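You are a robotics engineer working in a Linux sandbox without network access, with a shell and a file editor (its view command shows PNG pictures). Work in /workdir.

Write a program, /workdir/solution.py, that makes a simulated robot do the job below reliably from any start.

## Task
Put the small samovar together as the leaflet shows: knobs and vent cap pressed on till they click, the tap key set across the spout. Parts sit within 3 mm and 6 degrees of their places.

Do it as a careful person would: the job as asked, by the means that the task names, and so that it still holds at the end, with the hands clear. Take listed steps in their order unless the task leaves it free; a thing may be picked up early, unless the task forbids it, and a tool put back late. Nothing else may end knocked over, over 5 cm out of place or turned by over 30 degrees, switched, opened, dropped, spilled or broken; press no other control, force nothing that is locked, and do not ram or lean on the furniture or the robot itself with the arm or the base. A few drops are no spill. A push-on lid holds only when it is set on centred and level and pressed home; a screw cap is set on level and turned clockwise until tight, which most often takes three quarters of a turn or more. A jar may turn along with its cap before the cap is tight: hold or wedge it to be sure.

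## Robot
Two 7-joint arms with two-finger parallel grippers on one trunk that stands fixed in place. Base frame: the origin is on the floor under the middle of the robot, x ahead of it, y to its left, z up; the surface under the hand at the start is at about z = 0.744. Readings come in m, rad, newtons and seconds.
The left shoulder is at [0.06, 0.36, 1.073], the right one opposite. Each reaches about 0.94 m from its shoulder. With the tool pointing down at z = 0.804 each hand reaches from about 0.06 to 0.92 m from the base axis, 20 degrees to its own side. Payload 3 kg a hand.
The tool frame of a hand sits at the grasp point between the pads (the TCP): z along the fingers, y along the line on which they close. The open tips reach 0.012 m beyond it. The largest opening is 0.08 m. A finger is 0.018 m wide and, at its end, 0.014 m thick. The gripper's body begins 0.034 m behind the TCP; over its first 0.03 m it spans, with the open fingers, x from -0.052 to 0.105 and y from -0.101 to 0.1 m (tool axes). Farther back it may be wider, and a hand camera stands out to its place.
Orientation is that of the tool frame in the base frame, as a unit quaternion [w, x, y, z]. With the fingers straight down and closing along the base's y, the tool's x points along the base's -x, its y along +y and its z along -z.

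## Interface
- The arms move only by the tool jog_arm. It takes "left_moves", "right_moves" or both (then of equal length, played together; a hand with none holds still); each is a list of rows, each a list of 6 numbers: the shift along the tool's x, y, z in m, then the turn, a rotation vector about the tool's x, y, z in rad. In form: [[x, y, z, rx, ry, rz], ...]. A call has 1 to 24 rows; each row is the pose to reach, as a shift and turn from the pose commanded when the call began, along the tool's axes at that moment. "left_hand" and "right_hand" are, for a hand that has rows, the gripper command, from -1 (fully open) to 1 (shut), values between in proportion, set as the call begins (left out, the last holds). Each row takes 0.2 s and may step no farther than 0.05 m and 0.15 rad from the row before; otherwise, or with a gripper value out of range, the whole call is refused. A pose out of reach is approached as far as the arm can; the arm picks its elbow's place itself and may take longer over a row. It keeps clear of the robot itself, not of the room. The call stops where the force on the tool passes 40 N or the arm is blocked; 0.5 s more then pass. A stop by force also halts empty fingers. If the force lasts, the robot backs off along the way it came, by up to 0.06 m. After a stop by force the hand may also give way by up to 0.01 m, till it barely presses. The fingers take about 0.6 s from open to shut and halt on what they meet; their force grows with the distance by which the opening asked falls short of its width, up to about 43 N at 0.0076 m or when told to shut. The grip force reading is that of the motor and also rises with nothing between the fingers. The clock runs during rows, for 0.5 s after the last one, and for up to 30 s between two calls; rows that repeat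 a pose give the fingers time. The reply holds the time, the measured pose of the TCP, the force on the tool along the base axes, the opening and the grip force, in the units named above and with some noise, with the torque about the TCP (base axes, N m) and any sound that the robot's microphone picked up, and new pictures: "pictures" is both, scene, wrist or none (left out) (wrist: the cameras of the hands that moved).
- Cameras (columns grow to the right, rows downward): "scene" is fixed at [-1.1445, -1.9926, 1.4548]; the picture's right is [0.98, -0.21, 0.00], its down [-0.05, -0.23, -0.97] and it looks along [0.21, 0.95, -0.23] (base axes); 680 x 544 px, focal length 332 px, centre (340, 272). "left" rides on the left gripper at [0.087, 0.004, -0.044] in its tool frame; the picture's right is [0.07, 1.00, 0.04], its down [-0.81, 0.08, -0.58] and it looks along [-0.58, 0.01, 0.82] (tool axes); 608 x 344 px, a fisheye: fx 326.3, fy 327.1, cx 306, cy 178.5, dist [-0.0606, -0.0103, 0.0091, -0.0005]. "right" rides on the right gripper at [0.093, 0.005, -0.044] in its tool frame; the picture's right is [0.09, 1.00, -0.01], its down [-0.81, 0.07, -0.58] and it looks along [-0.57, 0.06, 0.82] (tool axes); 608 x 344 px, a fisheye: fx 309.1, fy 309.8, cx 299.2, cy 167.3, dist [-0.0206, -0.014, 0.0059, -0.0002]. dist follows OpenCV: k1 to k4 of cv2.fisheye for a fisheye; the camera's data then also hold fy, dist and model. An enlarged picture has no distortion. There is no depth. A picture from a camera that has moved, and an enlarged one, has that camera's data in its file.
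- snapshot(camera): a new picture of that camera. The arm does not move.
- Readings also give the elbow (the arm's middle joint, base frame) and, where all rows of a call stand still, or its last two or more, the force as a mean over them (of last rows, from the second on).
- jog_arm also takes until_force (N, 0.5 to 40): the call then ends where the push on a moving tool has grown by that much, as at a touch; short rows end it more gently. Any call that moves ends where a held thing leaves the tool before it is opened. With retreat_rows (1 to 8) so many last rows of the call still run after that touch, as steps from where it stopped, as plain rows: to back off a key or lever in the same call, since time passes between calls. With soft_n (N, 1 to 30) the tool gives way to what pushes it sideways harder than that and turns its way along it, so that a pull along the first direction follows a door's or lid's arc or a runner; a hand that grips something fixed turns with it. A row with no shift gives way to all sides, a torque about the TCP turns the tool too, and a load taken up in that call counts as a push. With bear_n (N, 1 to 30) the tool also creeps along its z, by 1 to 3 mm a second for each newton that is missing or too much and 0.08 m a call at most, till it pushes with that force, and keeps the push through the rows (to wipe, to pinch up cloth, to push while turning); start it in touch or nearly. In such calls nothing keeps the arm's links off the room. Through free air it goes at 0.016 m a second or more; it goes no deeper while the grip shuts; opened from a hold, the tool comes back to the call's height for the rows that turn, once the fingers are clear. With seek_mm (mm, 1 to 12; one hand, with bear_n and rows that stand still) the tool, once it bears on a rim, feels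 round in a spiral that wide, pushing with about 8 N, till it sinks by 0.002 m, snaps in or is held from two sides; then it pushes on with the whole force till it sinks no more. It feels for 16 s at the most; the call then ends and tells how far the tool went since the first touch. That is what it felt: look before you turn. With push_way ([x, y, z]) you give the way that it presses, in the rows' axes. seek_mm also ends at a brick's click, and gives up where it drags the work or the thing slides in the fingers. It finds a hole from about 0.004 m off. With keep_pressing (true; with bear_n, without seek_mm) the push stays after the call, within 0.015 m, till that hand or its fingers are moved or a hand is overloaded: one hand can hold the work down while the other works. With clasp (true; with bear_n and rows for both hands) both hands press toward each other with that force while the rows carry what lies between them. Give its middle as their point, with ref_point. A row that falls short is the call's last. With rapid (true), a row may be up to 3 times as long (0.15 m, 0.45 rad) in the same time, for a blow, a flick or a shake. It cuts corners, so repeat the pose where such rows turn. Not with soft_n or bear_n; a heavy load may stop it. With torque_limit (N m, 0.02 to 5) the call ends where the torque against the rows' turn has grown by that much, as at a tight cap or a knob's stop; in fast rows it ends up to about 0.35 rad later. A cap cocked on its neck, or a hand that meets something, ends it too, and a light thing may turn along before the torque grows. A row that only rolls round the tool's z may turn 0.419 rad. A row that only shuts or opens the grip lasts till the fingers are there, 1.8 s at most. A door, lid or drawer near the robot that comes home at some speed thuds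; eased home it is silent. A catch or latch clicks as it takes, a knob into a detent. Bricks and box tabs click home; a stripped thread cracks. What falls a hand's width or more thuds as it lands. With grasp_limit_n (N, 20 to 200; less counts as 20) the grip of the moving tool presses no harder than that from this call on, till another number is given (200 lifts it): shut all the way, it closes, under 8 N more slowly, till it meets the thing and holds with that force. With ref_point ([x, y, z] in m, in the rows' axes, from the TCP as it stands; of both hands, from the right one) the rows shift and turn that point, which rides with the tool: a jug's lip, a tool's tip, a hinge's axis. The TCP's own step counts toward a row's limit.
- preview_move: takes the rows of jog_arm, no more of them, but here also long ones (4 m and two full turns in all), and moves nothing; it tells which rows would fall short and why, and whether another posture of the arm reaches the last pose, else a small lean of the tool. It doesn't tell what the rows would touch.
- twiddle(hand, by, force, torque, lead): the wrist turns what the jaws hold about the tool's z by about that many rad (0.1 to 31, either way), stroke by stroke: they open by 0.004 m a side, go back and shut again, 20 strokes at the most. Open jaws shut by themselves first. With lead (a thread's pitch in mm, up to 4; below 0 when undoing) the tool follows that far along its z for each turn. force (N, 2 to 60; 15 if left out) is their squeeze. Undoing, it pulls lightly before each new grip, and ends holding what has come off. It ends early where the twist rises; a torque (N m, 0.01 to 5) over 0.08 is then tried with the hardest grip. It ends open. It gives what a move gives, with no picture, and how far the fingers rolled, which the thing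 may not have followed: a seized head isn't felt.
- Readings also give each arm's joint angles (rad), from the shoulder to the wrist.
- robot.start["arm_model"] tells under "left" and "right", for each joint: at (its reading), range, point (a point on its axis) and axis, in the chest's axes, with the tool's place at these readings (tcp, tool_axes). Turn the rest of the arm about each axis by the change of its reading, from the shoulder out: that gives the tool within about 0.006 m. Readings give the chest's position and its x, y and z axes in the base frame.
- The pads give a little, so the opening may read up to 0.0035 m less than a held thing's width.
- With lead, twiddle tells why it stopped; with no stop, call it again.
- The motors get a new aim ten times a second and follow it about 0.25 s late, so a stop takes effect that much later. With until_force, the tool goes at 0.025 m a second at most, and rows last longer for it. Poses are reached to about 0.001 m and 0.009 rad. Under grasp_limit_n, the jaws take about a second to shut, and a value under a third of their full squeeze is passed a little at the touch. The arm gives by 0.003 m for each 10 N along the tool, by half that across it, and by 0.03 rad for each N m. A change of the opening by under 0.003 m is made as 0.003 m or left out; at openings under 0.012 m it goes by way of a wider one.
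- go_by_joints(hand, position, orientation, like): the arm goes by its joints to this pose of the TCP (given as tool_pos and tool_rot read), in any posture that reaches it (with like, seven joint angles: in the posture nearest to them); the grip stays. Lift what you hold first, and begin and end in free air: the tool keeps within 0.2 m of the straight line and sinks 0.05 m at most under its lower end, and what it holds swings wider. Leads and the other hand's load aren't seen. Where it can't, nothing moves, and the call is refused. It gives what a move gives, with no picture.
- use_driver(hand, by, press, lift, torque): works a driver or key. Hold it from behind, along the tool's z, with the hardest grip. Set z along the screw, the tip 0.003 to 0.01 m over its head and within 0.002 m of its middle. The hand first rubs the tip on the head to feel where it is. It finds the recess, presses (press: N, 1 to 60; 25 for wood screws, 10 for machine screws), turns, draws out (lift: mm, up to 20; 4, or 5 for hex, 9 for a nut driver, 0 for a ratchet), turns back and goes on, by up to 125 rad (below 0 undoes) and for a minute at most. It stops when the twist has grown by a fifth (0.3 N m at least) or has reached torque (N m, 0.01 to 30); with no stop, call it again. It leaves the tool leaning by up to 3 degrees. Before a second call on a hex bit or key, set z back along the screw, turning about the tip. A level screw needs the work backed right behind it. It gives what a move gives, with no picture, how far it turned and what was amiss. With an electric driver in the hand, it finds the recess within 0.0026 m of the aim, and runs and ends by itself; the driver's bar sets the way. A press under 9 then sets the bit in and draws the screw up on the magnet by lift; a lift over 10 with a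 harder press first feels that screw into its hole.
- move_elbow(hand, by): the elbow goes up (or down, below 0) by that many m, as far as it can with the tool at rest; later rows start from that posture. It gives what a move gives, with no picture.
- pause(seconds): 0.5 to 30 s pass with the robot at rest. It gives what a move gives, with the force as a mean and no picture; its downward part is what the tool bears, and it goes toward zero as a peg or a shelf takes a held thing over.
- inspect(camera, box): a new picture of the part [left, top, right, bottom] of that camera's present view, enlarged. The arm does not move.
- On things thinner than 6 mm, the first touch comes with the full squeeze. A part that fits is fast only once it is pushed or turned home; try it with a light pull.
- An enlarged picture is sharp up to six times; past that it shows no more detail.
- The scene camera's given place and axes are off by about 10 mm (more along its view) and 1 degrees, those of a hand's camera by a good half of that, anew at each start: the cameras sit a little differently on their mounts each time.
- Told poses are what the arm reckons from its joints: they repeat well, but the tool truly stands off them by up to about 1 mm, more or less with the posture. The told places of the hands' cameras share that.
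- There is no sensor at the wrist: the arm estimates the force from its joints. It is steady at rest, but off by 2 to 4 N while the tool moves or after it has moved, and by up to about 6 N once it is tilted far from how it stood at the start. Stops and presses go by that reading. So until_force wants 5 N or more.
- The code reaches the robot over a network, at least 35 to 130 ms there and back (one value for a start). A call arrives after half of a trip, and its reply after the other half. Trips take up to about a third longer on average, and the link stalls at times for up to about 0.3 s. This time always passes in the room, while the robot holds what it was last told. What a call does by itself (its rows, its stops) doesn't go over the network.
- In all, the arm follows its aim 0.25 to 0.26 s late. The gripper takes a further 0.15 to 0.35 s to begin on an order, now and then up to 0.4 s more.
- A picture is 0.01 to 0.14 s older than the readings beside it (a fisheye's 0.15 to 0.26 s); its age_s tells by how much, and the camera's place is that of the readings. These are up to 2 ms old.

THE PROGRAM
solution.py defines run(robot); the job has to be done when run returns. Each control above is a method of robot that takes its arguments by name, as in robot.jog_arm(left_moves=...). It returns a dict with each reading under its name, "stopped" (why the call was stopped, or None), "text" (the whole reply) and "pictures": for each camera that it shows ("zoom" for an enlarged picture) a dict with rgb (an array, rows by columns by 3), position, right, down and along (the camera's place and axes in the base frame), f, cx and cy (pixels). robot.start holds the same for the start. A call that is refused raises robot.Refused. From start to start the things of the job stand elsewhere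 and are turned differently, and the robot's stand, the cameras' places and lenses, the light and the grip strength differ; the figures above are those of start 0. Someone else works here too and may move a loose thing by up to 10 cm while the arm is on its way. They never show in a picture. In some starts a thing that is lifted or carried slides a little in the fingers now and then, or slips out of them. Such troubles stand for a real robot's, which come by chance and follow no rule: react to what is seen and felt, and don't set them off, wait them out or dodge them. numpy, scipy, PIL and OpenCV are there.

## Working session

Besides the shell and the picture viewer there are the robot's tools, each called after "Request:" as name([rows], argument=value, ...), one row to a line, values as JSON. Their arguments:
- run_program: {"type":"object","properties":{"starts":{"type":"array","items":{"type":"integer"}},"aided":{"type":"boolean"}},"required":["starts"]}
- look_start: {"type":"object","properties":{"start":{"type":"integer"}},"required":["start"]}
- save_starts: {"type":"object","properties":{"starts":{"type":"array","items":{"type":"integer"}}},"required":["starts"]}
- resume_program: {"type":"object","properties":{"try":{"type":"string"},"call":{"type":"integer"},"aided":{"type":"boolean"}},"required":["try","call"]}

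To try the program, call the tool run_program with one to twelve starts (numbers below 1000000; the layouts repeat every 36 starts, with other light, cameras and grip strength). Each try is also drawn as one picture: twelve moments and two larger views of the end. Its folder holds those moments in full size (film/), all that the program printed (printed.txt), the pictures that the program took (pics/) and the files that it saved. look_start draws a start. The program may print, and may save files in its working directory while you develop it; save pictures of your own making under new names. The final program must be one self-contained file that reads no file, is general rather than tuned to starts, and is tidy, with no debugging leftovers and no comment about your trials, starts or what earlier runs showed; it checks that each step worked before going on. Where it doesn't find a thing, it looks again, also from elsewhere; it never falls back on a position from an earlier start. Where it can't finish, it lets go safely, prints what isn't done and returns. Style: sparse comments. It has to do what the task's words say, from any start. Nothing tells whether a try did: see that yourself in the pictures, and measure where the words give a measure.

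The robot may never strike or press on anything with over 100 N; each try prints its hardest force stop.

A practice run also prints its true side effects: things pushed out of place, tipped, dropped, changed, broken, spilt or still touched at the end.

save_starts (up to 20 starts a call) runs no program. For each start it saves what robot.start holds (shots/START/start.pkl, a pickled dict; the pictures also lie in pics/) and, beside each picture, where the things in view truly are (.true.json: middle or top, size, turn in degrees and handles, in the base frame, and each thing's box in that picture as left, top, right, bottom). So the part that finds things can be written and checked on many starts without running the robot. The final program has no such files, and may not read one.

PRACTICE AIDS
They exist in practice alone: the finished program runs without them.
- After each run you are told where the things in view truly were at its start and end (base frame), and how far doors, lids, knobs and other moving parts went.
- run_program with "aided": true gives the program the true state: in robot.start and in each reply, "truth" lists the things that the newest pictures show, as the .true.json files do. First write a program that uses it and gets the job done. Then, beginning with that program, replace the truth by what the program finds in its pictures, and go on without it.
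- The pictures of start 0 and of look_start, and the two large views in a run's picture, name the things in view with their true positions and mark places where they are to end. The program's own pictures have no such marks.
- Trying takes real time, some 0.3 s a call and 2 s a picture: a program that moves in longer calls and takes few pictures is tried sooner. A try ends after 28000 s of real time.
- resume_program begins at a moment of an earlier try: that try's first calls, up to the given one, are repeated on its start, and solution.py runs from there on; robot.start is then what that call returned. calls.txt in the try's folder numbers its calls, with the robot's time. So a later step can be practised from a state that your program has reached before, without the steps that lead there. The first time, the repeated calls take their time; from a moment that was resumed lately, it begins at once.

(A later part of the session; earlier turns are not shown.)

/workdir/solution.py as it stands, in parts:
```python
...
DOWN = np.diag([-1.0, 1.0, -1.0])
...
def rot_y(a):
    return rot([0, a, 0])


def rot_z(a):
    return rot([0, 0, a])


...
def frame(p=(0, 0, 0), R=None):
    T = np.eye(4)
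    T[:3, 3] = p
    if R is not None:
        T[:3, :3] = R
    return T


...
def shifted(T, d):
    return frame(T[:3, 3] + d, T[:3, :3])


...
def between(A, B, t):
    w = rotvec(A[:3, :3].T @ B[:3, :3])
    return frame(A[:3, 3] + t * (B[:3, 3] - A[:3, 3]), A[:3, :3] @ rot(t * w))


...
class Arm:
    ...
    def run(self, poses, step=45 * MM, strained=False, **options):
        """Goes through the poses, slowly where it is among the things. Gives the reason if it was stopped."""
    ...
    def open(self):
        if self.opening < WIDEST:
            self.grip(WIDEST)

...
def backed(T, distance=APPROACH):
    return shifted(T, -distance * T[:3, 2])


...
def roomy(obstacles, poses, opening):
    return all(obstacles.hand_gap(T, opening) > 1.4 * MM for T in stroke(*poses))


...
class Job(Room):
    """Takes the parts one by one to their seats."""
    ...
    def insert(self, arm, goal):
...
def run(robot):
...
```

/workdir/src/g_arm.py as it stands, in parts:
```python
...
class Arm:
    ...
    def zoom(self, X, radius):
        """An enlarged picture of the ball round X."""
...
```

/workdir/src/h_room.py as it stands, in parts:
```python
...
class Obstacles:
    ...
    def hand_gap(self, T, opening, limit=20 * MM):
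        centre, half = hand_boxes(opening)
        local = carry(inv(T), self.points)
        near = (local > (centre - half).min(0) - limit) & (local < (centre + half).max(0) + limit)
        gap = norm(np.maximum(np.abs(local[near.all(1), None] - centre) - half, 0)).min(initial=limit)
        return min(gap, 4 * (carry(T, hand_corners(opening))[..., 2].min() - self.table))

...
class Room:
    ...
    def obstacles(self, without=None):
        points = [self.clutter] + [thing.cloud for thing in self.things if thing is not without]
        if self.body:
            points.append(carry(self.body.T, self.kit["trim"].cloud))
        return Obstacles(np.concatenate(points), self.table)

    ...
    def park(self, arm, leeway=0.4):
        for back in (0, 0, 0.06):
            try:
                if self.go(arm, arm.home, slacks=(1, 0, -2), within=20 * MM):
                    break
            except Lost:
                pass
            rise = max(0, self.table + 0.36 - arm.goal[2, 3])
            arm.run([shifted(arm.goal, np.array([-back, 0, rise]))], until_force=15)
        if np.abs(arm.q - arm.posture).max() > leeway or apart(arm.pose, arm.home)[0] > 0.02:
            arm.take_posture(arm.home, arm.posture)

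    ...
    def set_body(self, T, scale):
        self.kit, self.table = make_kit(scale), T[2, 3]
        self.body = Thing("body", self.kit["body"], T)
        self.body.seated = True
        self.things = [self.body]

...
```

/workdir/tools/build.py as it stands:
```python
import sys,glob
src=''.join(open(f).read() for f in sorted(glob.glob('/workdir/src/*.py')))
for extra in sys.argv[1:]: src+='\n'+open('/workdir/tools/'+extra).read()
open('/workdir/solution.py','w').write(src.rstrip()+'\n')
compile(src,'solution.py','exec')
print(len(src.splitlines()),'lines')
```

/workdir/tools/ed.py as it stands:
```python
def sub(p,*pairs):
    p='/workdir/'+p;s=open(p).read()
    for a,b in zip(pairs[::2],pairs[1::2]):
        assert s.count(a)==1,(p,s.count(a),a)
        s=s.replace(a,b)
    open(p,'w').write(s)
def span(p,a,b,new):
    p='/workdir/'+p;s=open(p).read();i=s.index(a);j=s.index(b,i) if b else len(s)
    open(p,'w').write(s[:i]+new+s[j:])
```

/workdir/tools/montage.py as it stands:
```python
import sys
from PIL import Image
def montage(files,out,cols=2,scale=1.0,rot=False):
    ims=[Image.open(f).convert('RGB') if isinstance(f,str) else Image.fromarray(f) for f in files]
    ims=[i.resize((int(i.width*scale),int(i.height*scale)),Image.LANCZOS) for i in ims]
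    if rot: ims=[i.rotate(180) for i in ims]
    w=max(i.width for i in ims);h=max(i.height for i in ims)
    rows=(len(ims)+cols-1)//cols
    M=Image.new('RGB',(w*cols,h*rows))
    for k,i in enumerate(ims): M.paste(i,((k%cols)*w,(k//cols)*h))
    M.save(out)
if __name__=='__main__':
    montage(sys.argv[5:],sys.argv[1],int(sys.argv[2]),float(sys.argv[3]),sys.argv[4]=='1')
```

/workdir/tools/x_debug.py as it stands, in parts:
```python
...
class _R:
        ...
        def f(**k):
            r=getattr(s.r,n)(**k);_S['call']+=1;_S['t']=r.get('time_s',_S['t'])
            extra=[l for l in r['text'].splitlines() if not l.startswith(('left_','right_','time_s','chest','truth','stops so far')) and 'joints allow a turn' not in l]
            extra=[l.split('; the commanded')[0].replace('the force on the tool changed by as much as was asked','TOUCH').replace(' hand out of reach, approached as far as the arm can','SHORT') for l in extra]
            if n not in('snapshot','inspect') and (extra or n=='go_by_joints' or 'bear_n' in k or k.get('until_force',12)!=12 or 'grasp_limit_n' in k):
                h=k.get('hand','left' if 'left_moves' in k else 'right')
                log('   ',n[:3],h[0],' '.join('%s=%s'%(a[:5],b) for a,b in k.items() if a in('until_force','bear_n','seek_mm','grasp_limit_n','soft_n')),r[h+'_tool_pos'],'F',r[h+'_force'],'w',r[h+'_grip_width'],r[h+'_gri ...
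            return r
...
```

```bash
cd /workdir && cat src/a_head.py src/i_plan.py
```

```text
"""Assembles the small samovar with two arms, guided by the hand cameras and by touch."""
import contextlib
import copy
import itertools
from collections import namedtuple
from functools import lru_cache

import cv2
import numpy as np
from numpy.linalg import inv
from scipy import ndimage
from scipy.optimize import least_squares
from scipy.spatial import cKDTree
from scipy.spatial.transform import Rotation

MM = 1e-3
DEG = np.pi / 180
UP = np.array([0.0, 0.0, 1.0])
DOWN = np.diag([-1.0, 1.0, -1.0])
STRAIGHT_ELBOW = 0.62
WIDEST = 80 * MM
TABLE_GUESS = 0.74
TABLE_AREA = (0.2, 1.08), (-0.66, 0.66)
WORK_AREA = (0.38, 0.88), (-0.5, 0.5)
CELL = 4 * MM
ON_TABLE = (20, 20, 0.01, 0.01, 0.01, 20)
PROPPED = (20, 20, 4, 25, 25, 25)


class Failed(Exception):
    """A step could not be done."""


class Lost(Failed):
    """Something is not where it was."""


# ---------------------------------------------------------------- geometry

def rot(v):
    return cv2.Rodrigues(np.asarray(v, float))[0]


def rot_x(a):
    return rot([a, 0, 0])


def rot_y(a):
    return rot([0, a, 0])


def rot_z(a):
    return rot([0, 0, a])


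def rotvec(R):
    return Rotation.from_matrix(R).as_rotvec()


def frame(p=(0, 0, 0), R=None):
    T = np.eye(4)
    T[:3, 3] = p
    if R is not None:
        T[:3, :3] = R
    return T


def spun(a):
    return frame(R=rot_z(a))


def carry(T, X):
    return np.asarray(X, float) @ T[:3, :3].T + T[:3, 3]


def shifted(T, d):
    return frame(T[:3, 3] + d, T[:3, :3])


def norm(v):
    return np.linalg.norm(v, axis=-1)


def unit(v):
    return v / (norm(v)[..., None] + 1e-12)


def wrap(a):
    return (a + np.pi) % (2 * np.pi) - np.pi


def heading(v):
    return np.arctan2(v[1], v[0])


def angle(a, b):
    return np.arccos(np.clip(unit(a) @ unit(b), -1, 1))


def turn_onto(a, b):
    """The least rotation that takes direction a to direction b."""
    return rot(unit(np.cross(a, b)) * angle(a, b))


def between(A, B, t):
    w = rotvec(A[:3, :3].T @ B[:3, :3])
    return frame(A[:3, 3] + t * (B[:3, 3] - A[:3, 3]), A[:3, :3] @ rot(t * w))


def apart(A, B):
    return norm(A[:3, 3] - B[:3, 3]), norm(rotvec(A[:3, :3].T @ B[:3, :3]))


def grid(xs, ys, step, z):
    x, y = np.meshgrid(np.arange(*xs, step), np.arange(*ys, step), indexing="ij")
    return np.stack([x, y, np.full_like(x, z)], -1)


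# ---------------------------------------------------------------- planning

Plan = namedtuple("Plan", "arm grip roll goal opening rough cost")
Tow = namedtuple("Tow", "arm poses width path blockers")
APPROACH = 50 * MM
HOVER = 12 * MM
# Kinds of grip: one to fit a part with, one that merely moves it, and a wide one aslant a lying part.
EXACT, ROUGH, ASLANT = range(3)


def backed(T, distance=APPROACH):
    return shifted(T, -distance * T[:3, 2])


def upturned_lid(thing):
    return thing.name == "lid" and thing.tilt > TOPSY


def goals_for(room, name):
    """Where a part goes next: to a seat or, if it is the lid upside down, up on edge between the arms."""
    if any(map(upturned_lid, room.named(name))):
        return [frame([0.54, 0, room.table + 0.42], rot_x(-arm.side * np.pi / 2) @ DOWN) for arm in room.arms]
    return room.seats(name)


def grips(room, thing, goal, rough):
    """Tool poses in the part's frame that close across its axis, as deep as they can, at several leans.

    Each comes with a roll of the open hand, which the part follows as the fingers shut.
    """
    if upturned_lid(thing):
        between_hole_and_rim = np.array([0, 41 * MM * thing.shape.scale, thing.size("grip")])
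        yield from ((frame(between_hole_and_rim, rot_z(flip)), np.eye(4)) for flip in (0, np.pi))
        return
    upright = min(thing.T[2, 2], goal[2, 2]) > 0.9
    if upright:
        leans = np.arange(-60, 61, 10) if rough else np.arange(-30, 31, 10)
    else:
        leans = thing.tilt / DEG + (np.arange(-60, 61, 15) if rough == ROUGH else np.arange(-55, 56, 5))
        leans = np.r_[leans, -leans]
    rolls = (0, 22, -22) if upright and rough and thing.name != "lid" else (0,)
    itself = Obstacles(thing.shape.cloud, -1)
    for flip, lean, roll in itertools.product((0,) if upright else (0, np.pi), leans, rolls):
        R = rot_z(flip - thing.roll) @ rot_y(-lean * DEG) @ DOWN
        G = backed(frame(thing.size("grip") * UP, R), 3 * MM)
        G = shifted(G, max(0, thing.size("floor") - carry(G, FINGERTIPS)[:, 2].min()) * UP)
        for T in (thing.T, goal):
            ground = carry(T, thing.shape.corners)[:, 2].min()
            G = shifted(G, max(0, ground + 2 * MM - carry(T @ G, FINGERTIPS)[:, 2].min()) * T[2, :3])
        if thing.name == "lid":
            basket = room.kit["basket"].corners - 4 * MM * UP
            G = shifted(G, max(0, -28.5 * MM - carry(inv(G), basket)[:, 2].min()) / -R[2, 2] * UP)
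        steep = (thing.T @ G)[2, 2] < (-0.45 if rough and not roll else -0.6) and (goal @ G)[2, 2] < 0.1
        if steep and itself.hand_gap(spun(45 * DEG * thing.shape.pinned) @ G, thing.opening) > MM:
            yield shifted(G, 3 * MM * bool(roll) * UP), frame(R=rot_x(roll * DEG))


def spins(thing, T, rough=EXACT):
    """Turns in a thing's own frame that make no difference to the grip, or that a rough grip may ignore."""
    angles = np.arange(0, 360, 15) * DEG
    if standing(T):
        return np.array([spun(a) for a in angles[::12 if thing.name == "key" and not rough else 1]])
    if rough == ASLANT:
        angles = np.arange(-48, 49, 8) * DEG
    elif not rough or thing.shape.radius > 22 * MM:
        return np.eye(4)[None]
    return np.array([inv(T) @ nudged(T, thing.size("grip") * UP, np.r_[0, 0, 0, 0, 0, a]) for a in angles])


def reach_cost(arm, poses):
    room = arm.room_at(poses)
    twist = arm.chain.stance(poses)[:, 6] - heading((poses[:, :3, 3] - arm.chain.shoulder).T)
    return np.where(room > 0.07, (np.maximum(0.4 - room, 0) / 0.2) ** 2 + 0.2 * twist ** 2, np.inf)


def pose_costs(room, poses, opening, obstacles, rise):
    """What each arm makes of each tool pose."""
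    flat = poses.reshape(-1, 4, 4)
    costs = np.array([np.maximum(reach_cost(arm, flat), reach_cost(arm, frame(rise * UP) @ flat))
                      for arm in room.arms])
    costs += (np.arccos(np.clip(-flat[:, 2, 2], -1, 1)) / (45 * DEG)) ** 2
    wrists = flat[:, None, :3, 3] - np.array([0.135, 0.19, 0.245])[:, None] * flat[:, None, :3, 2]
    costs[:, obstacles.gap(wrists, 0.06).min(1) < 0.055] = np.inf
    for k in np.flatnonzero(np.isfinite(costs).any(0)):
        gap = min(obstacles.hand_gap(backed(flat[k], d), opening) for d in (0, APPROACH / 2))
        if gap < 1.5 * MM:
            costs[:, k] = np.inf
        else:
            sideways = obstacles.hand_gap(shifted(flat[k], 6 * MM * UP), opening)
            costs[:, k] += max(0, 4 - gap / MM) ** 2 / 4 + max(0, 14 - sideways / MM) ** 2 / 30
            failures = sum(np.less(apart(flat[k], T), (20 * MM, 25 * DEG)).all() for T in room.spurned)
            costs[:, k] += 5 * failures if failures < 3 else np.inf
    return costs.reshape(2, *poses.shape[:2])


def pick_options(room, thing, goal, rough):
    """Grips with their rolls, spins, the opening, and what each arm makes of each grip at each spin."""
    holds, rolls = np.reshape(list(grips(room, thing, goal, rough)), (-1, 2, 4, 4)).swapaxes(0, 1)
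    first = spins(thing, thing.T, rough if abs(goal[2, 2] - thing.T[2, 2]) < 0.1 else EXACT)
    opening = thing.opening if standing(thing.T) else min(thing.opening + (0, 7, 30)[rough] * MM, WIDEST)
    obstacles = room.obstacles(None if rough == ASLANT else thing)
    cost = np.zeros((2, len(holds), len(first)))
    if rough == ASLANT:
        cost += [8 * apart(T, np.eye(4))[1] for T in first]
    if len(holds):
        cost += pose_costs(room, thing.T @ first @ (holds @ rolls)[:, None], opening, obstacles, 0.03)
    return holds, rolls, first, opening, cost + 8 * np.abs(rolls[:, 1, 2, None])


def plan_move(room, thing, goal, limit=np.inf, rough=EXACT):
    """The best way to take a thing to a goal pose in one go, or None."""
    holds, rolls, first, opening, cost = pick_options(room, thing, goal, rough)
    if not (cost < limit).any():
        return None
    obstacles, last = room.obstacles(thing), spins(thing, goal)
    places = goal @ last @ holds[:, None]
    blind = (places @ room.arms[0].mount)[..., 2, 3] < goal[2, 3] + 25 * MM
    placing = pose_costs(room, places, opening, obstacles, thing.size("travel")) + 2 * blind
    cost = cost[..., None] + placing[:, :, None]
    if thing.name == "lid" and not upturned_lid(thing):
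        between_pins = np.abs(first[:, 0, 0] * first[:, 0, 1]) > 0.4
        cost[:, :, ~np.diag(between_pins)] = np.inf
    best = None
    for _ in range(30 if rough else 14):
        a, h, i, j = np.unravel_index(cost.argmin(), cost.shape)
        if not cost[a, h, i, j] < (best.cost if best else limit):
            break
        plan = Plan(room.arms[a], first[i] @ holds[h], rolls[h], goal @ last[j] @ inv(first[i]), opening, rough,
                    cost[a, h, i, j])
        picking, placing = rehearse(room, thing, plan, obstacles)
        if plan.cost + picking + placing < (best.cost if best else limit):
            best = plan._replace(cost=plan.cost + picking + placing)
        cost[a, h, i, j] = np.inf
        cost[a, h, i] += picking
        cost[a, :, i] += 0.3 * bool(picking)
        cost[a, :, :, j] += 0.6 * bool(placing)
    return best


def pick_poses(room, thing, plan):
    pick = thing.T @ plan.grip @ plan.roll
    return backed(pick), pick, shifted(pick, room.rise(thing, thing.T) * UP)


def place_poses(room, thing, goal, grip):
    place = goal @ grip
    return shifted(place, room.rise(thing, goal) * UP), place, backed(place)


def roomy(obstacles, poses, opening):
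    return all(obstacles.hand_gap(T, opening) > 1.4 * MM for T in stroke(*poses))


def way_to(room, arm, poses, opening, obstacles, parked=True):
    start = (arm.home, arm.posture) if parked else (arm.goal, arm.q)
    return roomy(obstacles, poses, opening) and room.route(arm, *start, poses, opening, obstacles)


def rehearse(room, thing, plan, obstacles, parked=True):
    """The added costs of getting to the thing and of carrying it on."""
    picking, placing = pick_poses(room, thing, plan), place_poses(room, thing, plan.goal, plan.grip)
    there = way_to(room, plan.arm, picking, plan.opening, obstacles, parked)
    if not there:
        return np.inf, 0
    load = carry(inv(plan.grip), thing.shape.cloud)
    for k, start in enumerate((picking[-1], backed(picking[-1]))):
        on = (roomy(obstacles, placing, plan.opening) and roomy(obstacles, (picking[-1], start), plan.opening)
              and room.route(plan.arm, start, there.end, placing, thing.size("width"), obstacles, load))
        if on:
            return 1.5 * (there.swing is not None), 1.5 * (on.swing is not None) + k
    return 0, np.inf


def can_pick(room, thing, rough):
    holds, rolls, first, opening, cost = pick_options(room, thing, thing.T, rough)
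    plans = [Plan(room.arms[a], first[i] @ holds[h], rolls[h], None, opening, rough, cost[a, h, i])
             for a, h, i in np.argwhere(np.isfinite(cost))]
    obstacles = room.obstacles(thing)
    return any(way_to(room, plan.arm, pick_poses(room, thing, plan), opening, obstacles)
               for plan in sorted(plans, key=lambda plan: plan.cost)[::len(plans) // 50 + 1])


def free_spots(room, thing):
    """Handy spots on the table with room for a thing, best first."""
    clear = cKDTree(room.obstacles(thing).points[:, :2]).query(room.spots[:, :2])[0] - thing.shape.radius
    merit = 3 * np.minimum(clear, 0.09) - norm((room.spots[:, :2] - (0.52, 0)) * (1, 0.4))
    merit[clear < 0.015] = -np.inf
    merit -= 0.15 * norm(room.spots - thing.middle)
    while np.isfinite(merit.max(initial=-np.inf)):
        spot = room.spots[merit.argmax()]
        merit[norm(room.spots - spot) < 0.1] = -np.inf
        yield spot


def stopovers(room, thing, spot, seats, limit):
    """Poses at a spot that bring a thing nearer to being fitted, best first. What is upside down gets tipped over."""
    def leads_to(start, goals, rough=EXACT):
        now, thing.T = thing.T, start
        onward = not goals or any(plan_move(room, thing, goal, limit, rough) for goal in goals)
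        thing.T = now
        return onward

    tilt, yaws = thing.tilt, np.array([180, 135, 225, 90, 270, 0, 45, -45]) * DEG
    tips = (75, 63) if tilt > TOPSY and not upturned_lid(thing) else ()
    tipped = [thing.shape.lying(spot, yaw, tilt - tip * DEG, thing.roll) for tip in tips for yaw in yaws]
    lying = [thing.shape.lying(spot, yaw, tilt, thing.roll) for yaw in yaws[:5] if tilt > 25 * DEG]
    yield from tipped
    yield from (T for T in lying if leads_to(T, tipped or seats))
    upright = [frame(spot) @ spun(yaw * DEG) for yaw in ((0, 90, 45, -45) if thing.name in KEYED else (0,))]
    upright = [T for T in upright if tilt < TOPSY and leads_to(T, seats)]
    yield from upright
    yield from (T for T in lying if upright and leads_to(T, upright, ROUGH))


def plan_detour(room, thing, seats, limit, rough):
    """A move to a free spot from which the thing is easier to fit, or None."""
    if (rough == ASLANT and standing(thing.T)) or not can_pick(room, thing, rough):
        return None
    plans = (plan_move(room, thing, goal, limit, rough) for spot in itertools.islice(free_spots(room, thing), 6)
             for goal in stopovers(room, thing, spot, seats, limit))
    return next(filter(None, plans), None)


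def plan_step(room, loose, seats):
    """The thing to take next and the plan for it, which is None if there is no way."""
    plans = [(plan_move(room, thing, seat), thing) for thing in loose for seat in seats]
    plan, thing = min(plans, key=lambda p: p[0].cost if p[0] else np.inf, default=(None, None))
    if plan:
        return thing, plan.cost > 10 and plan_detour(room, thing, seats, plan.cost - 3, EXACT) or plan
    for rough, limit, thing in itertools.product((EXACT, ROUGH, ASLANT), (10, np.inf), loose):
        plan = plan_detour(room, thing, seats, limit, rough)
        if plan:
            break
    return thing, plan


def plan_clearing(room, loose):
    """A part that crowds the loose things and a plan to move it off, which is None if there is none."""
    crowded = cKDTree(np.concatenate([thing.cloud for thing in loose]))
    gaps = {other: crowded.query(other.cloud)[0].min() - other.shape.height
            for other in room.things if not other.seated and other not in loose}
    for other, rough in itertools.product(sorted(gaps, key=gaps.get), (EXACT, ROUGH)):
        plan = gaps[other] < 20 * MM and plan_detour(room, other, (), np.inf, rough)
        if plan:
            return other, plan
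    return None, None


def unbarred(room, thing):
    """Whether a part could be fetched if no other lay about."""
    return plan_step(room.with_only([other for other in room.things if other.seated] + [thing]), [thing], ())[1]


def knobs_can_go_on(room):
    """Whether knobs that lay handy could be taken to both their seats, with the body where it is."""
    room = room.with_only([room.body])
    room.clutter = room.clutter[room.clutter[:, 2] > room.table + 0.07]
    room.things.append(Thing("lid", room.kit["lid"], room.seats("lid")[0]))
    shape, y = room.kit["knob"], room.body.T[1, 3]
    knobs = [Thing("knob", shape, shape.lying(np.array([0.5, y / 2 + side, room.table]), np.pi, np.pi / 2))
             for side in (0.32, -0.32)]
    return all(any(plan_move(room, knob, seat, 11) for knob in knobs) for seat in room.seats("knob"))


def tow_paths(room):
    """Ways to swing the body round by its tap and pull it straight on, each with the parts that it would meet."""
    origin, pivot = room.body.T, frame([-17 * MM, 0, 0])
    outline = cKDTree(np.r_[room.body.shape.cloud, room.kit["trim"].cloud])
    fixed = room.clutter[norm((room.clutter - origin[:3, 3])[:, :2]) > 0.1][::3]

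    def meets(path, points):
        gaps = [outline.query(carry(inv(T), points), distance_upper_bound=0.02)[0].min(initial=1) for T in path]
        return min(gaps) < min(gaps[0] - MM, 14 * MM)

    for turn in np.arange(-90, 91, 10):
        path = [origin @ pivot @ spun(a * DEG) @ inv(pivot) for a in np.linspace(0, turn, abs(turn) // 10 + 1)]
        while len(path) < 26 and path[-1][0, 0] < -0.6 and path[-1][0, 3] > 0.48 and abs(path[-1][1, 3]) < 0.3:
            if meets(path, fixed):
                break
            if len(path) > 1:
                yield path, [thing for thing in room.things if not thing.seated and meets(path, thing.cloud)]
            path = path + [path[-1] @ frame([d, 0, 0]) for d in (0.02, 0.04)]


def barring(room, T, thing):
    """How near the body at T comes to a thing and to the arm that reaches for it."""
    reach = {arm: (arm.chain.shoulder - thing.middle)[:2] for arm in room.arms}
    longest = max(0.8, min(map(norm, reach.values())))
    return max(0, 0.24 - max(norm(np.linspace(0, way, 40) + (thing.middle - T[:3, 3])[:2]).min()
                             for way in reach.values() if norm(way) <= longest))


def plan_tow(room, loose=(), name=""):
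    """A way to pull the body to where one of the loose things can be fetched (and, if named, fitted), or None."""
    def demerit(path, blockers):
        others = [thing for thing in room.things if not thing.seated and thing not in blockers]
        T, tap = path[-1], carry(path[-1], [0.13, 0, 0])
        return (min((barring(room, T, thing) for thing in loose), default=0.3 * T[0, 0])
                + sum(max(0, barring(room, T, thing) - 0.09, 0.09 - norm(tap - thing.spot)) for thing in others)
                + 0.004 * len(path) + 0.06 * len(blockers))

    key = next((thing for thing in room.riders(room.body) if thing.name == "key"), None)
    height, width = np.array([112, 32.8] if key else [93, 22]) * MM * room.body.shape.scale
    hitches = [frame([115 * MM * room.body.shape.scale, 0, height], rot_y(lean * DEG) @ DOWN @ rot_z(flip))
               for lean, flip in ((25, np.pi), (40, np.pi), (55, 0))]
    free = [thing for thing in room.things if not thing.seated and thing not in loose and unbarred(room, thing)]
    ways = [(path, blockers) for path, blockers in tow_paths(room) if set(blockers) <= set(free)]
    screened = (norm(room.clutter - room.body.spot) < 0.16) & (room.clutter[:, 2] < room.table + 0.07)
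    chances = 10
    for path, blockers in sorted(ways, key=lambda way: demerit(*way))[:40]:
        cleared = room.with_only([thing for thing in room.things if thing not in blockers])
        obstacles = cleared.obstacles(key and cleared.named("key")[0])
        others = Obstacles(np.concatenate([room.clutter] + [thing.cloud for thing in cleared.things
                                                            if not thing.seated]), room.table)
        for hitch, arm in itertools.product(hitches, room.nearest_arms(path[-1][:3, 3])):
            poses = [backed(path[0] @ hitch)] + [T @ hitch for T in path] + [backed(path[-1] @ hitch)]
            if (roomy(obstacles, poses[:2], width + 14 * MM) and min(others.hand_gap(T, width) for T in poses) > 6 * MM
                    and room.route(arm, arm.home, arm.posture, poses, width + 14 * MM, obstacles)):
                break
        else:
            continue
        cleared.move(cleared.body, path[-1])
        cleared.clutter = room.clutter[~screened]
        if knobs_can_go_on(cleared) and (not loose or plan_step(cleared, loose, name and goals_for(cleared, name))[1]):
            blockers += [thing for thing in free if thing not in blockers and not unbarred(cleared, thing)]
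            return Tow(arm, poses, width, path, blockers)
        chances -= 1
        if not chances:
            break
    return None
```

```bash
cd /workdir && ls runs/051_start69 && cat tools/x_dropkey.py && grep -n -i "stop" runs/051_start69/calls.txt | cut -c1-220 | head -20; head -3 runs/051_start69/calls.txt | cut -c1-250; wc -l runs/051_start69/calls.txt; grep -n -i -E "key:|40 N|force" runs/051_start69/printed.txt | cut -c1-200 | head -20
```

```text
calls.txt
end.pkl
film
film.png
fit001.jpg
fit002.jpg
fit003.jpg
fit004.jpg
fit005.jpg
fit006.jpg
fit007.jpg
fit008.jpg
fit009.jpg
fit010.jpg
fit011.jpg
fit012.jpg
fit013.jpg
fit014.jpg
fit015.jpg
fit016.jpg
fit017.jpg
fit018.jpg
fit019.jpg
fit020.jpg
fit021.jpg
fit022.jpg
fit023.jpg
fit024.jpg
fit025.jpg
fit026.jpg
fit027.jpg
fit028.jpg
fit029.jpg
fit030.jpg
fit031.jpg
fit032.jpg
fit033.jpg
fit034.jpg
fit035.jpg
fit036.jpg
fit037.jpg
fit038.jpg
fit039.jpg
fit040.jpg
fit041.jpg
fit042.jpg
fit043.jpg
fit044.jpg
fit045.jpg
fit046.jpg
fit047.jpg
fit048.jpg
fit049.jpg
fit050.jpg
fit051.jpg
fit052.jpg
fit053.jpg
fit054.jpg
fit055.jpg
fit056.jpg
log.txt
pics
printed.txt
solution.py
state.pkl
state132.pkl
state181.pkl
state220.pkl
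state302.pkl
state356.pkl
state481.pkl
state96.pkl
import random as _rn
_D=dict(left=None,todo=None)
_grasp=Job.grasp
def _g(s,thing,plan):
    if _D['todo'] is None:
        _D['r']=_rn.Random(int(s.table*1e6));_D['todo']=_D['r'].sample(DROPS,NDROP)
    _grasp(s,thing,plan)
    _D['left']=None
    if thing.name in _D['todo']:
        _D['todo'].remove(thing.name);_D['left']=_D['r'].randint(*WHEN);_D['arm']=plan.arm;log('INJECT',thing.name,_D['left'])
Job.grasp=_g
_ga=_R.__getattr__
def _jog(s,**k):
    f=_ga(s,'jog_arm');a=_D.get('arm')
    if _D['left'] is None or a.name+'_moves' not in k: return f(**k)
    m=a.name+'_moves';n=len(k[m])
    if 'until_force' in k or a.name+'_hand' in k: _D['left']=0
    if _D['left']>n: _D['left']-=n;return f(**k)
    if _D['left']: f(**{**k,m:k[m][:_D['left']]})
    _D['left']=None
    f(**{m:[[0]*6]*2,a.name+'_hand':max(-1,1-2*(a.width+0.008)/0.08)})
    r=f(**{m:[[0]*6]*2,a.name+'_hand':1});r['stopped']='the held thing left the tool';log('DROPPED',r[a.name+'_tool_pos']);return r
_R.jog_arm=_jog
DROPS=['key'];NDROP=1;WHEN=(4,10)
1 3.8 s jog_arm
2 6.8 s jog_arm
3 7.8 s jog_arm
782 runs/051_start69/calls.txt
1:key: it is not in the fingers
2:key: the fingers met something on the way down
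3:key: it is not in the fingers
4:key: it is not in the fingers
```

```bash
cd /workdir/tools && python - <<'EOF'
from ed import *
os.chdir('/workdir')
sub('src/h_room.py', '''            arm.run([shifted(arm.goal, np.array([-back, 0, rise]))], until_force=15)
''', '''            ways = shifted(arm.goal, np.array([-back, 0, rise])), backed(arm.goal)
            free = (T for T in ways if roomy(self.obstacles(), (arm.goal, between(arm.goal, T, 0.3), T), arm.width))
            arm.run([next(free, ways[0])], until_force=15)
''')
EOF
cd /workdir && python tools/build.py && awk 'length>120' solution.py | wc -l && grep -n -i -E "debug|trial|start [0-9]|log\(|pickle|open\(|imwrite|truth" solution.py; python -m pyflakes solution.py 2>/dev/null; grep -c "#" solution.py; cp solution.py tools/solution_v3.py
```

```text
2215 lines
0
540:    doubt gives how far the truth may be from a guess along and about the axes, in mm and degrees.
915:    def open(self):
1223:            arm.open()
1352:                    arm.open()
13Traceback (most recent call last):
  File "<stdin>", line 2, in <module>
NameError: name 'os' is not defined. Did you forget to import 'os'?
```

```bash
cd /workdir/tools && python - <<'EOF'
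import os
from ed import *
os.chdir('/workdir')
sub('src/h_room.py', '''            arm.run([shifted(arm.goal, np.array([-back, 0, rise]))], until_force=15)
''', '''            ways = shifted(arm.goal, np.array([-back, 0, rise])), backed(arm.goal)
            free = (T for T in ways if roomy(self.obstacles(), (arm.goal, between(arm.goal, T, 0.3), T), arm.width))
            arm.run([next(free, ways[0])], until_force=15)
''')
EOF
cd /workdir && python tools/build.py && awk 'length>120' solution.py | wc -l; grep -n "#" solution.py; cp solution.py tools/solution_v3.py; python - <<'EOF'
import sys, pickle, types, numpy as np
sys.path.insert(0,'/workdir')
import solution as S
start=pickle.load(open('/workdir/shots/0/start.pkl','rb'))
class R:
    Refused=RuntimeError
r=R(); r.start=start
j=S.Job(r)
j.clutter=np.array([[2,2,2.]])
j.set_body(S.frame([0.7,0,0.74],S.rot_z(np.pi)),1.0)
a=j.arms[0]
j.go=lambda *a,**k: False
a.take_posture=lambda *a: None
for p,R_ in (([0.56,0,0.78],S.rot_y(-60*S.DEG)@S.DOWN),([0.4,0.2,0.78],S.DOWN),([0.585,0,0.775],S.rot_y(-65*S.DEG)@S.DOWN)):
    a.goal=S.frame(p,R_); a.width=0.01
    def run(poses,**k):
        a.goal=poses[-1]; print('  ->',poses[-1][:3,3].round(3))
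    a.run=run
    print(p, R_[:,2].round(2), j.obstacles().hand_gap(a.goal,a.width)); j.park(a)
EOF
```

```text
2217 lines
0
38:# ---------------------------------------------------------------- geometry
119:# ---------------------------------------------------------------- shapes
244:# In mm: the height of the grip and of the lowest fingertip over the part's foot, the width there and
245:# how far the part slides onto its seat.
265:# The tilts and rolls at which a part can rest, in degrees.
279:# What each part goes on, and where its foot then is in that one's frame, in mm.
336:# ---------------------------------------------------------------- vision
678:# ---------------------------------------------------------------- arms
953:# ---------------------------------------------------------------- the room
958:# Directions to look from, in degrees off the line from the shoulder.
1445:# ---------------------------------------------------------------- planning
1451:# Kinds of grip: one to fit a part with, one that merely moves it, and a wide one aslant a lying part.
1777:# ---------------------------------------------------------------- the job
[0.56, 0, 0.78] [ 0.87  0.   -0.5 ] -0.1439793808954284
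  -> [0.56 0.   1.1 ]
  -> [0.56 0.   1.1 ]
  -> [0.5 0.  1.1]
[0.4, 0.2, 0.78] [ 0.  0. -1.] 0.02
  -> [0.4 0.2 1.1]
  -> [0.4 0.2 1.1]
  -> [0.34 0.2  1.1 ]
[0.585, 0, 0.775] [ 0.91  0.   -0.42] -0.19502602061998164
  -> [0.585 0.    1.1  ]
  -> [0.585 0.    1.1  ]
  -> [0.525 0.    1.1  ]
```

```bash
cd /workdir && python - <<'EOF'
import sys, pickle, types, numpy as np
sys.path.insert(0,'/workdir')
import solution as S
start=pickle.load(open('/workdir/shots/0/start.pkl','rb'))
class R:
    Refused=RuntimeError
r=R(); r.start=start
j=S.Job(r)
j.clutter=np.array([[2,2,2.]])
j.set_body(S.frame([0.7,0,0.74],S.rot_z(np.pi)),1.0)
a=j.arms[0]
j.go=lambda *a,**k: False
a.take_posture=lambda *a: None
for p,R_ in (([0.56,0,0.765],S.rot_y(-50*S.DEG)@S.DOWN@S.rot_z(np.pi)),([0.53,0,0.765],S.rot_y(-50*S.DEG)@S.DOWN@S.rot_z(np.pi)),([0.55,0,0.765],S.rot_y(-60*S.DEG)@S.DOWN@S.rot_z(np.pi))):
    a.goal=S.frame(p,R_); a.width=0.01
    def run(poses,**k):
        a.goal=poses[-1]; print('  ->',poses[-1][:3,3].round(3))
    a.run=run
    print(p, R_[:,2].round(2), j.obstacles().hand_gap(a.goal,a.width)); j.park(a)
EOF
```

```text
[0.56, 0, 0.765] [ 0.77  0.   -0.64] 0.0
  -> [0.56 0.   1.1 ]
  -> [0.56 0.   1.1 ]
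  -> [0.5 0.  1.1]
[0.53, 0, 0.765] [ 0.77  0.   -0.64] 0.012223723523590892
  -> [0.492 0.    0.797]
  -> [0.492 0.    1.1  ]
  -> [0.432 0.    1.1  ]
[0.55, 0, 0.765] [ 0.87  0.   -0.5 ] -0.0025255888325763642
  -> [0.55 0.   1.1 ]
  -> [0.55 0.   1.1 ]
  -> [0.49 0.   1.1 ]
```

Request:
run_program(starts=[503,604,705,806,907])

```text
start 503: the program ran to its end; ended at 768 s after 368 calls; force stops 0; side effects: none; picture: runs/053_start503/film.png
truly, at the start (base frame, m): trefoil tap key middle [0.89, -0.332, 0.775], turned 93.0 degrees; charcoal basket middle [0.662, 0.031, 0.778], turned -27.0 degrees; samovar lid ring middle [0.662, 0.179, 0.761], turned -84.0 degrees; chimney damper middle [0.676, -0.432, 0.759], turned 83.0 degrees; pierced crown middle [0.708, -0.34, 0.778], turned -90.0 degrees; black lid knob middle [0.509, 0.14, 0.756], turned -91.0 degrees; black lid knob middle [0.603, 0.015, 0.756], turned 33.0 degrees; copper vent cap middle [0.809, -0.164, 0.754], turned -70.0 degrees; samovar body middle [0.651, -0.117, 0.859], turned -114.0 degrees; small samovar leaflet middle [0.931, 0.133, 0.888], turned -90.0 degrees
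truly, at the end (base frame, m): trefoil tap key middle [0.405, -0.064, 0.853], turned 76.0 degrees; charcoal basket middle [0.523, -0.094, 0.951], turned -57.0 degrees; samovar lid ring middle [0.523, -0.094, 0.939], turned -105.0 degrees; chimney damper middle [0.524, -0.094, 0.989], turned 83.0 degrees; pierced crown middle [0.522, -0.094, 0.969], turned -60.0 degrees; black lid knob middle [0.535, -0.047, 0.948], turned 45.0 degrees; black lid knob middle [0.51, -0.141, 0.948], turned -147.0 degrees; copper vent cap middle [0.476, -0.082, 0.945], turned -83.0 degrees
The samovar is put together.

start 604: the program ran to its end; ended at 654 s after 306 calls; force stops 0; side effects: none; picture: runs/053_start604/film.png
truly, at the start (base frame, m): trefoil tap key middle [0.558, -0.065, 0.767], turned -50.0 degrees; charcoal basket middle [0.497, 0.041, 0.77], turned -113.0 degrees; samovar lid ring middle [0.657, 0.274, 0.754], turned -87.0 degrees; chimney damper middle [0.544, 0.134, 0.752], turned 78.0 degrees; pierced crown middle [0.671, -0.284, 0.77], turned 88.0 degrees; black lid knob middle [0.73, 0.539, 0.749], turned 146.0 degrees; black lid knob middle [0.823, -0.216, 0.749], turned 38.0 degrees; copper vent cap middle [0.538, 0.277, 0.748], turned -14.0 degrees; samovar body middle [0.711, 0.05, 0.843], turned -139.0 degrees
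truly, at the end (base frame, m): trefoil tap key middle [0.661, 0.107, 0.838], turned -139.0 degrees; charcoal basket middle [0.733, 0.025, 0.928], turned -133.0 degrees; samovar lid ring middle [0.733, 0.023, 0.916], turned -138.0 degrees; chimney damper middle [0.733, 0.024, 0.963], turned 86.0 degrees; pierced crown middle [0.732, 0.023, 0.944], turned 115.0 degrees; black lid knob middle [0.7, -0.007, 0.925], turned -168.0 degrees; copper vent cap middle [0.703, 0.056, 0.922], turned -32.0 degrees
The samovar is put together.

start 705: the program ran to its end; ended at 785 s after 376 calls; force stops 0; side effects: none; picture: runs/053_start705/film.png
truly, at the start (base frame, m): trefoil tap key middle [0.477, -0.26, 0.759], turned -113.0 degrees; charcoal basket middle [0.79, 0.227, 0.762], turned 65.0 degrees; samovar lid ring middle [0.716, 0.099, 0.747], turned -11.0 degrees; chimney damper middle [0.522, 0.232, 0.745], turned -173.0 degrees; pierced crown middle [0.86, -0.387, 0.762], turned -137.0 degrees; black lid knob middle [0.507, 0.168, 0.741], turned -113.0 degrees; black lid knob middle [0.721, -0.493, 0.741], turned -150.0 degrees; copper vent cap middle [0.642, -0.34, 0.74], turned 153.0 degrees; samovar body middle [0.721, -0.115, 0.837], turned -138.0 degrees
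truly, at the end (base frame, m): trefoil tap key middle [0.669, -0.057, 0.832], turned 42.0 degrees; charcoal basket middle [0.744, -0.141, 0.923], turned 41.0 degrees; samovar lid ring middle [0.744, -0.141, 0.911], turned -140.0 degrees; chimney damper middle [0.744, -0.141, 0.958], turned 154.0 degrees; pierced crown middle [0.744, -0.141, 0.939], turned -127.0 degrees; black lid knob middle [0.71, -0.17, 0.92], turned -107.0 degrees; copper vent cap middle [0.715, -0.106, 0.917], turned 134.0 degrees
basket: it is no longer where it was
The samovar is put together.

start 806: the program ran to its end; ended at 657 s after 310 calls; force stops 0; side effects: none; picture: runs/053_start806/film.png
truly, at the start (base frame, m): trefoil tap key middle [0.694, -0.248, 0.776], turned 43.0 degrees; charcoal basket middle [0.733, 0.341, 0.78], turned -114.0 degrees; samovar lid ring middle [0.687, 0.176, 0.762], turned -80.0 degrees; chimney damper middle [0.721, -0.298, 0.76], turned 144.0 degrees; pierced crown middle [0.841, -0.325, 0.78], turned -57.0 degrees; black lid knob middle [0.381, 0.082, 0.756], turned 9.0 degrees; black lid knob middle [0.51, -0.105, 0.756], turned 15.0 degrees; copper vent cap middle [0.582, 0.224, 0.755], turned -107.0 degrees
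truly, at the end (base frame, m): trefoil tap key middle [0.57, -0.068, 0.856], turned -82.0 degrees; charcoal basket middle [0.693, -0.052, 0.958], turned -152.0 degrees; samovar lid ring middle [0.694, -0.053, 0.944], turned -83.0 degrees; chimney damper middle [0.693, -0.053, 0.996], turned 166.0 degrees; pierced crown middle [0.694, -0.053, 0.976], turned -31.0 degrees; black lid knob middle [0.687, -0.003, 0.955], turned 67.0 degrees; black lid knob middle [0.7, -0.102, 0.955], turned -124.0 degrees; copper vent cap middle [0.644, -0.059, 0.951], turned -133.0 degrees
The samovar is put together.

start 907: the program ran to its end; ended at 685 s after 344 calls; force stops 0; side effects: none; picture: runs/053_start907/film.png
truly, at the start (base frame, m): trefoil tap key middle [0.675, -0.319, 0.772], turned -30.0 degrees; charcoal basket middle [0.429, 0.323, 0.776], turned 154.0 degrees; samovar lid ring middle [0.707, 0.307, 0.759], turned 73.0 degrees; chimney damper middle [0.682, 0.467, 0.757], turned -56.0 degrees; pierced crown middle [0.813, -0.128, 0.776], turned -43.0 degrees; black lid knob middle [0.602, -0.219, 0.753], turned -177.0 degrees; black lid knob middle [0.666, -0.129, 0.753], turned -145.0 degrees; copper vent cap middle [0.516, 0.111, 0.752], turned 24.0 degrees; samovar body middle [0.727, 0.106, 0.855], turned -104.0 degrees
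truly, at the end (base frame, m): trefoil tap key middle [0.647, 0.127, 0.849], turned -104.0 degrees; charcoal basket middle [0.763, 0.097, 0.946], turned 125.0 degrees; samovar lid ring middle [0.762, 0.097, 0.934], turned -104.0 degrees; chimney damper middle [0.763, 0.096, 0.983], turned -85.0 degrees; pierced crown middle [0.763, 0.097, 0.963], turned -28.0 degrees; black lid knob middle [0.751, 0.05, 0.943], turned -146.0 degrees; black lid knob middle [0.774, 0.143, 0.943], turned 106.0 degrees; copper vent cap middle [0.716, 0.108, 0.94], turned 26.0 degrees
lid: it is no longer where it was
The samovar is put together.
```

```bash
cd /workdir && cat tools/last.py | head -20; python tools/last.py 053_start604 053_start705
```

```text
import sys,glob
sys.path.insert(0,'/workdir/tools')
from montage import montage
from PIL import Image
import numpy as np
ims=[]
for d in sys.argv[1:]:
    fs=sorted(glob.glob(f'/workdir/runs/{d}/pics/*zoom.png'),key=lambda f:int(f.split('/')[-1].split('_')[0]))[-3:]
    ims+=[np.array(Image.open(f).convert('RGB').resize((400,400),Image.LANCZOS).rotate(180)) for f in fs]
montage(ims,'/workdir/view/a.png',3)
```

View /workdir/runs/053_start503/film.png

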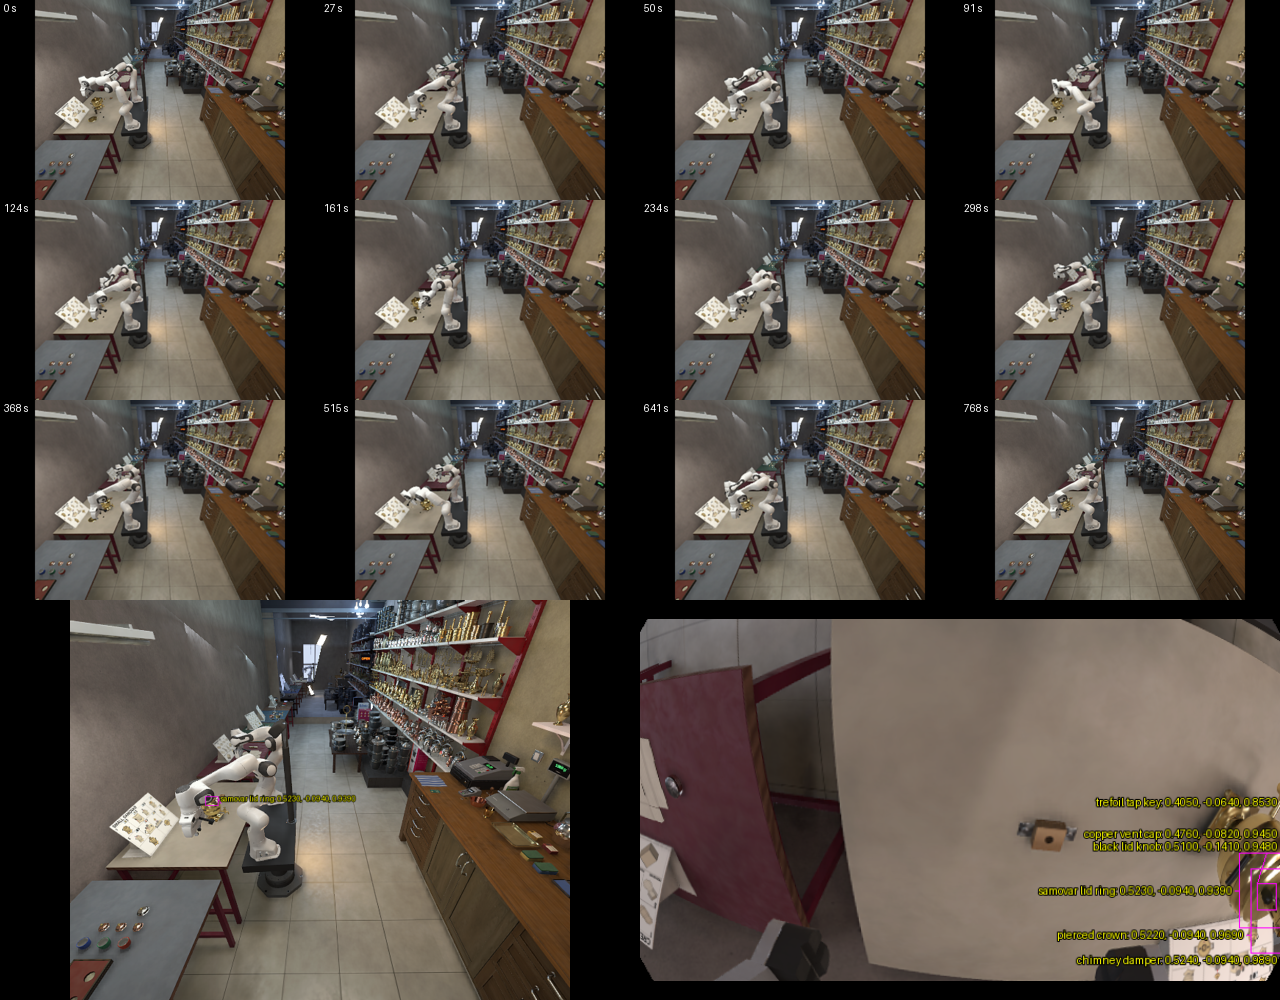

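View /workdir/view/a.png

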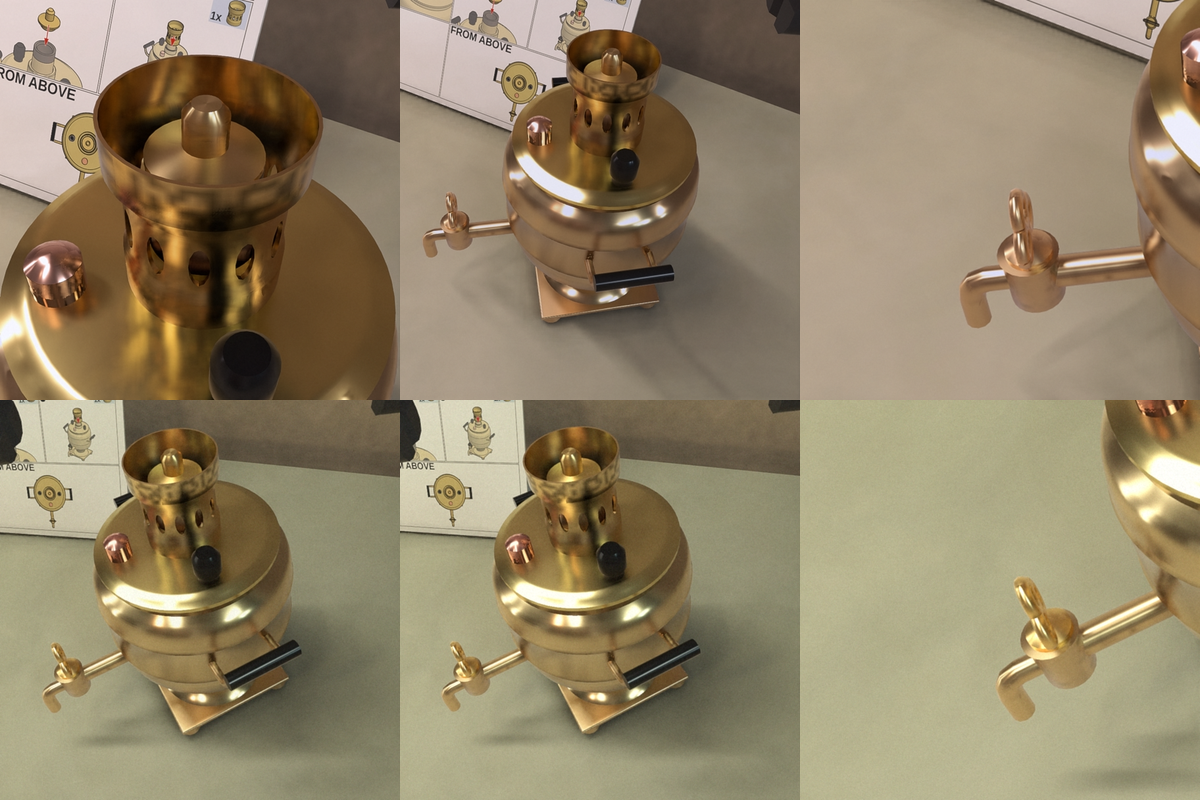

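```bash
cd /workdir && cat > tools/lastn.py <<'EOF'
import sys,glob
sys.path.insert(0,'/workdir/tools')
from montage import montage
from PIL import Image
import numpy as np
ims=[]
for d in sys.argv[1:]:
    fs=sorted(glob.glob(f'/workdir/runs/{d}/pics/*zoom.png'),key=lambda f:int(f.split('/')[-1].split('_')[0]))[-15:-3]
    ims+=[np.array(Image.open(f).convert('RGB').resize((210,210),Image.LANCZOS).rotate(180)) for f in fs]
montage(ims,'/workdir/view/b.png',6)
EOF
python tools/lastn.py 053_start604 053_start705; for d in 503 604 705 806 907; do echo $d $(grep -c -i -E "click|snap" runs/053_start$d/calls.txt) $(grep -c -i -E "thud" runs/053_start$d/calls.txt); done; cut -d' ' -f4- runs/053_start604/calls.txt | sort | uniq -c | sort -rn | head
```

```text
503 12 0
604 6 0
705 12 0
806 6 0
907 12 0
    192 jog_arm
     53 inspect
     50 pause
      6 snapshot
      5 go_by_joints
```

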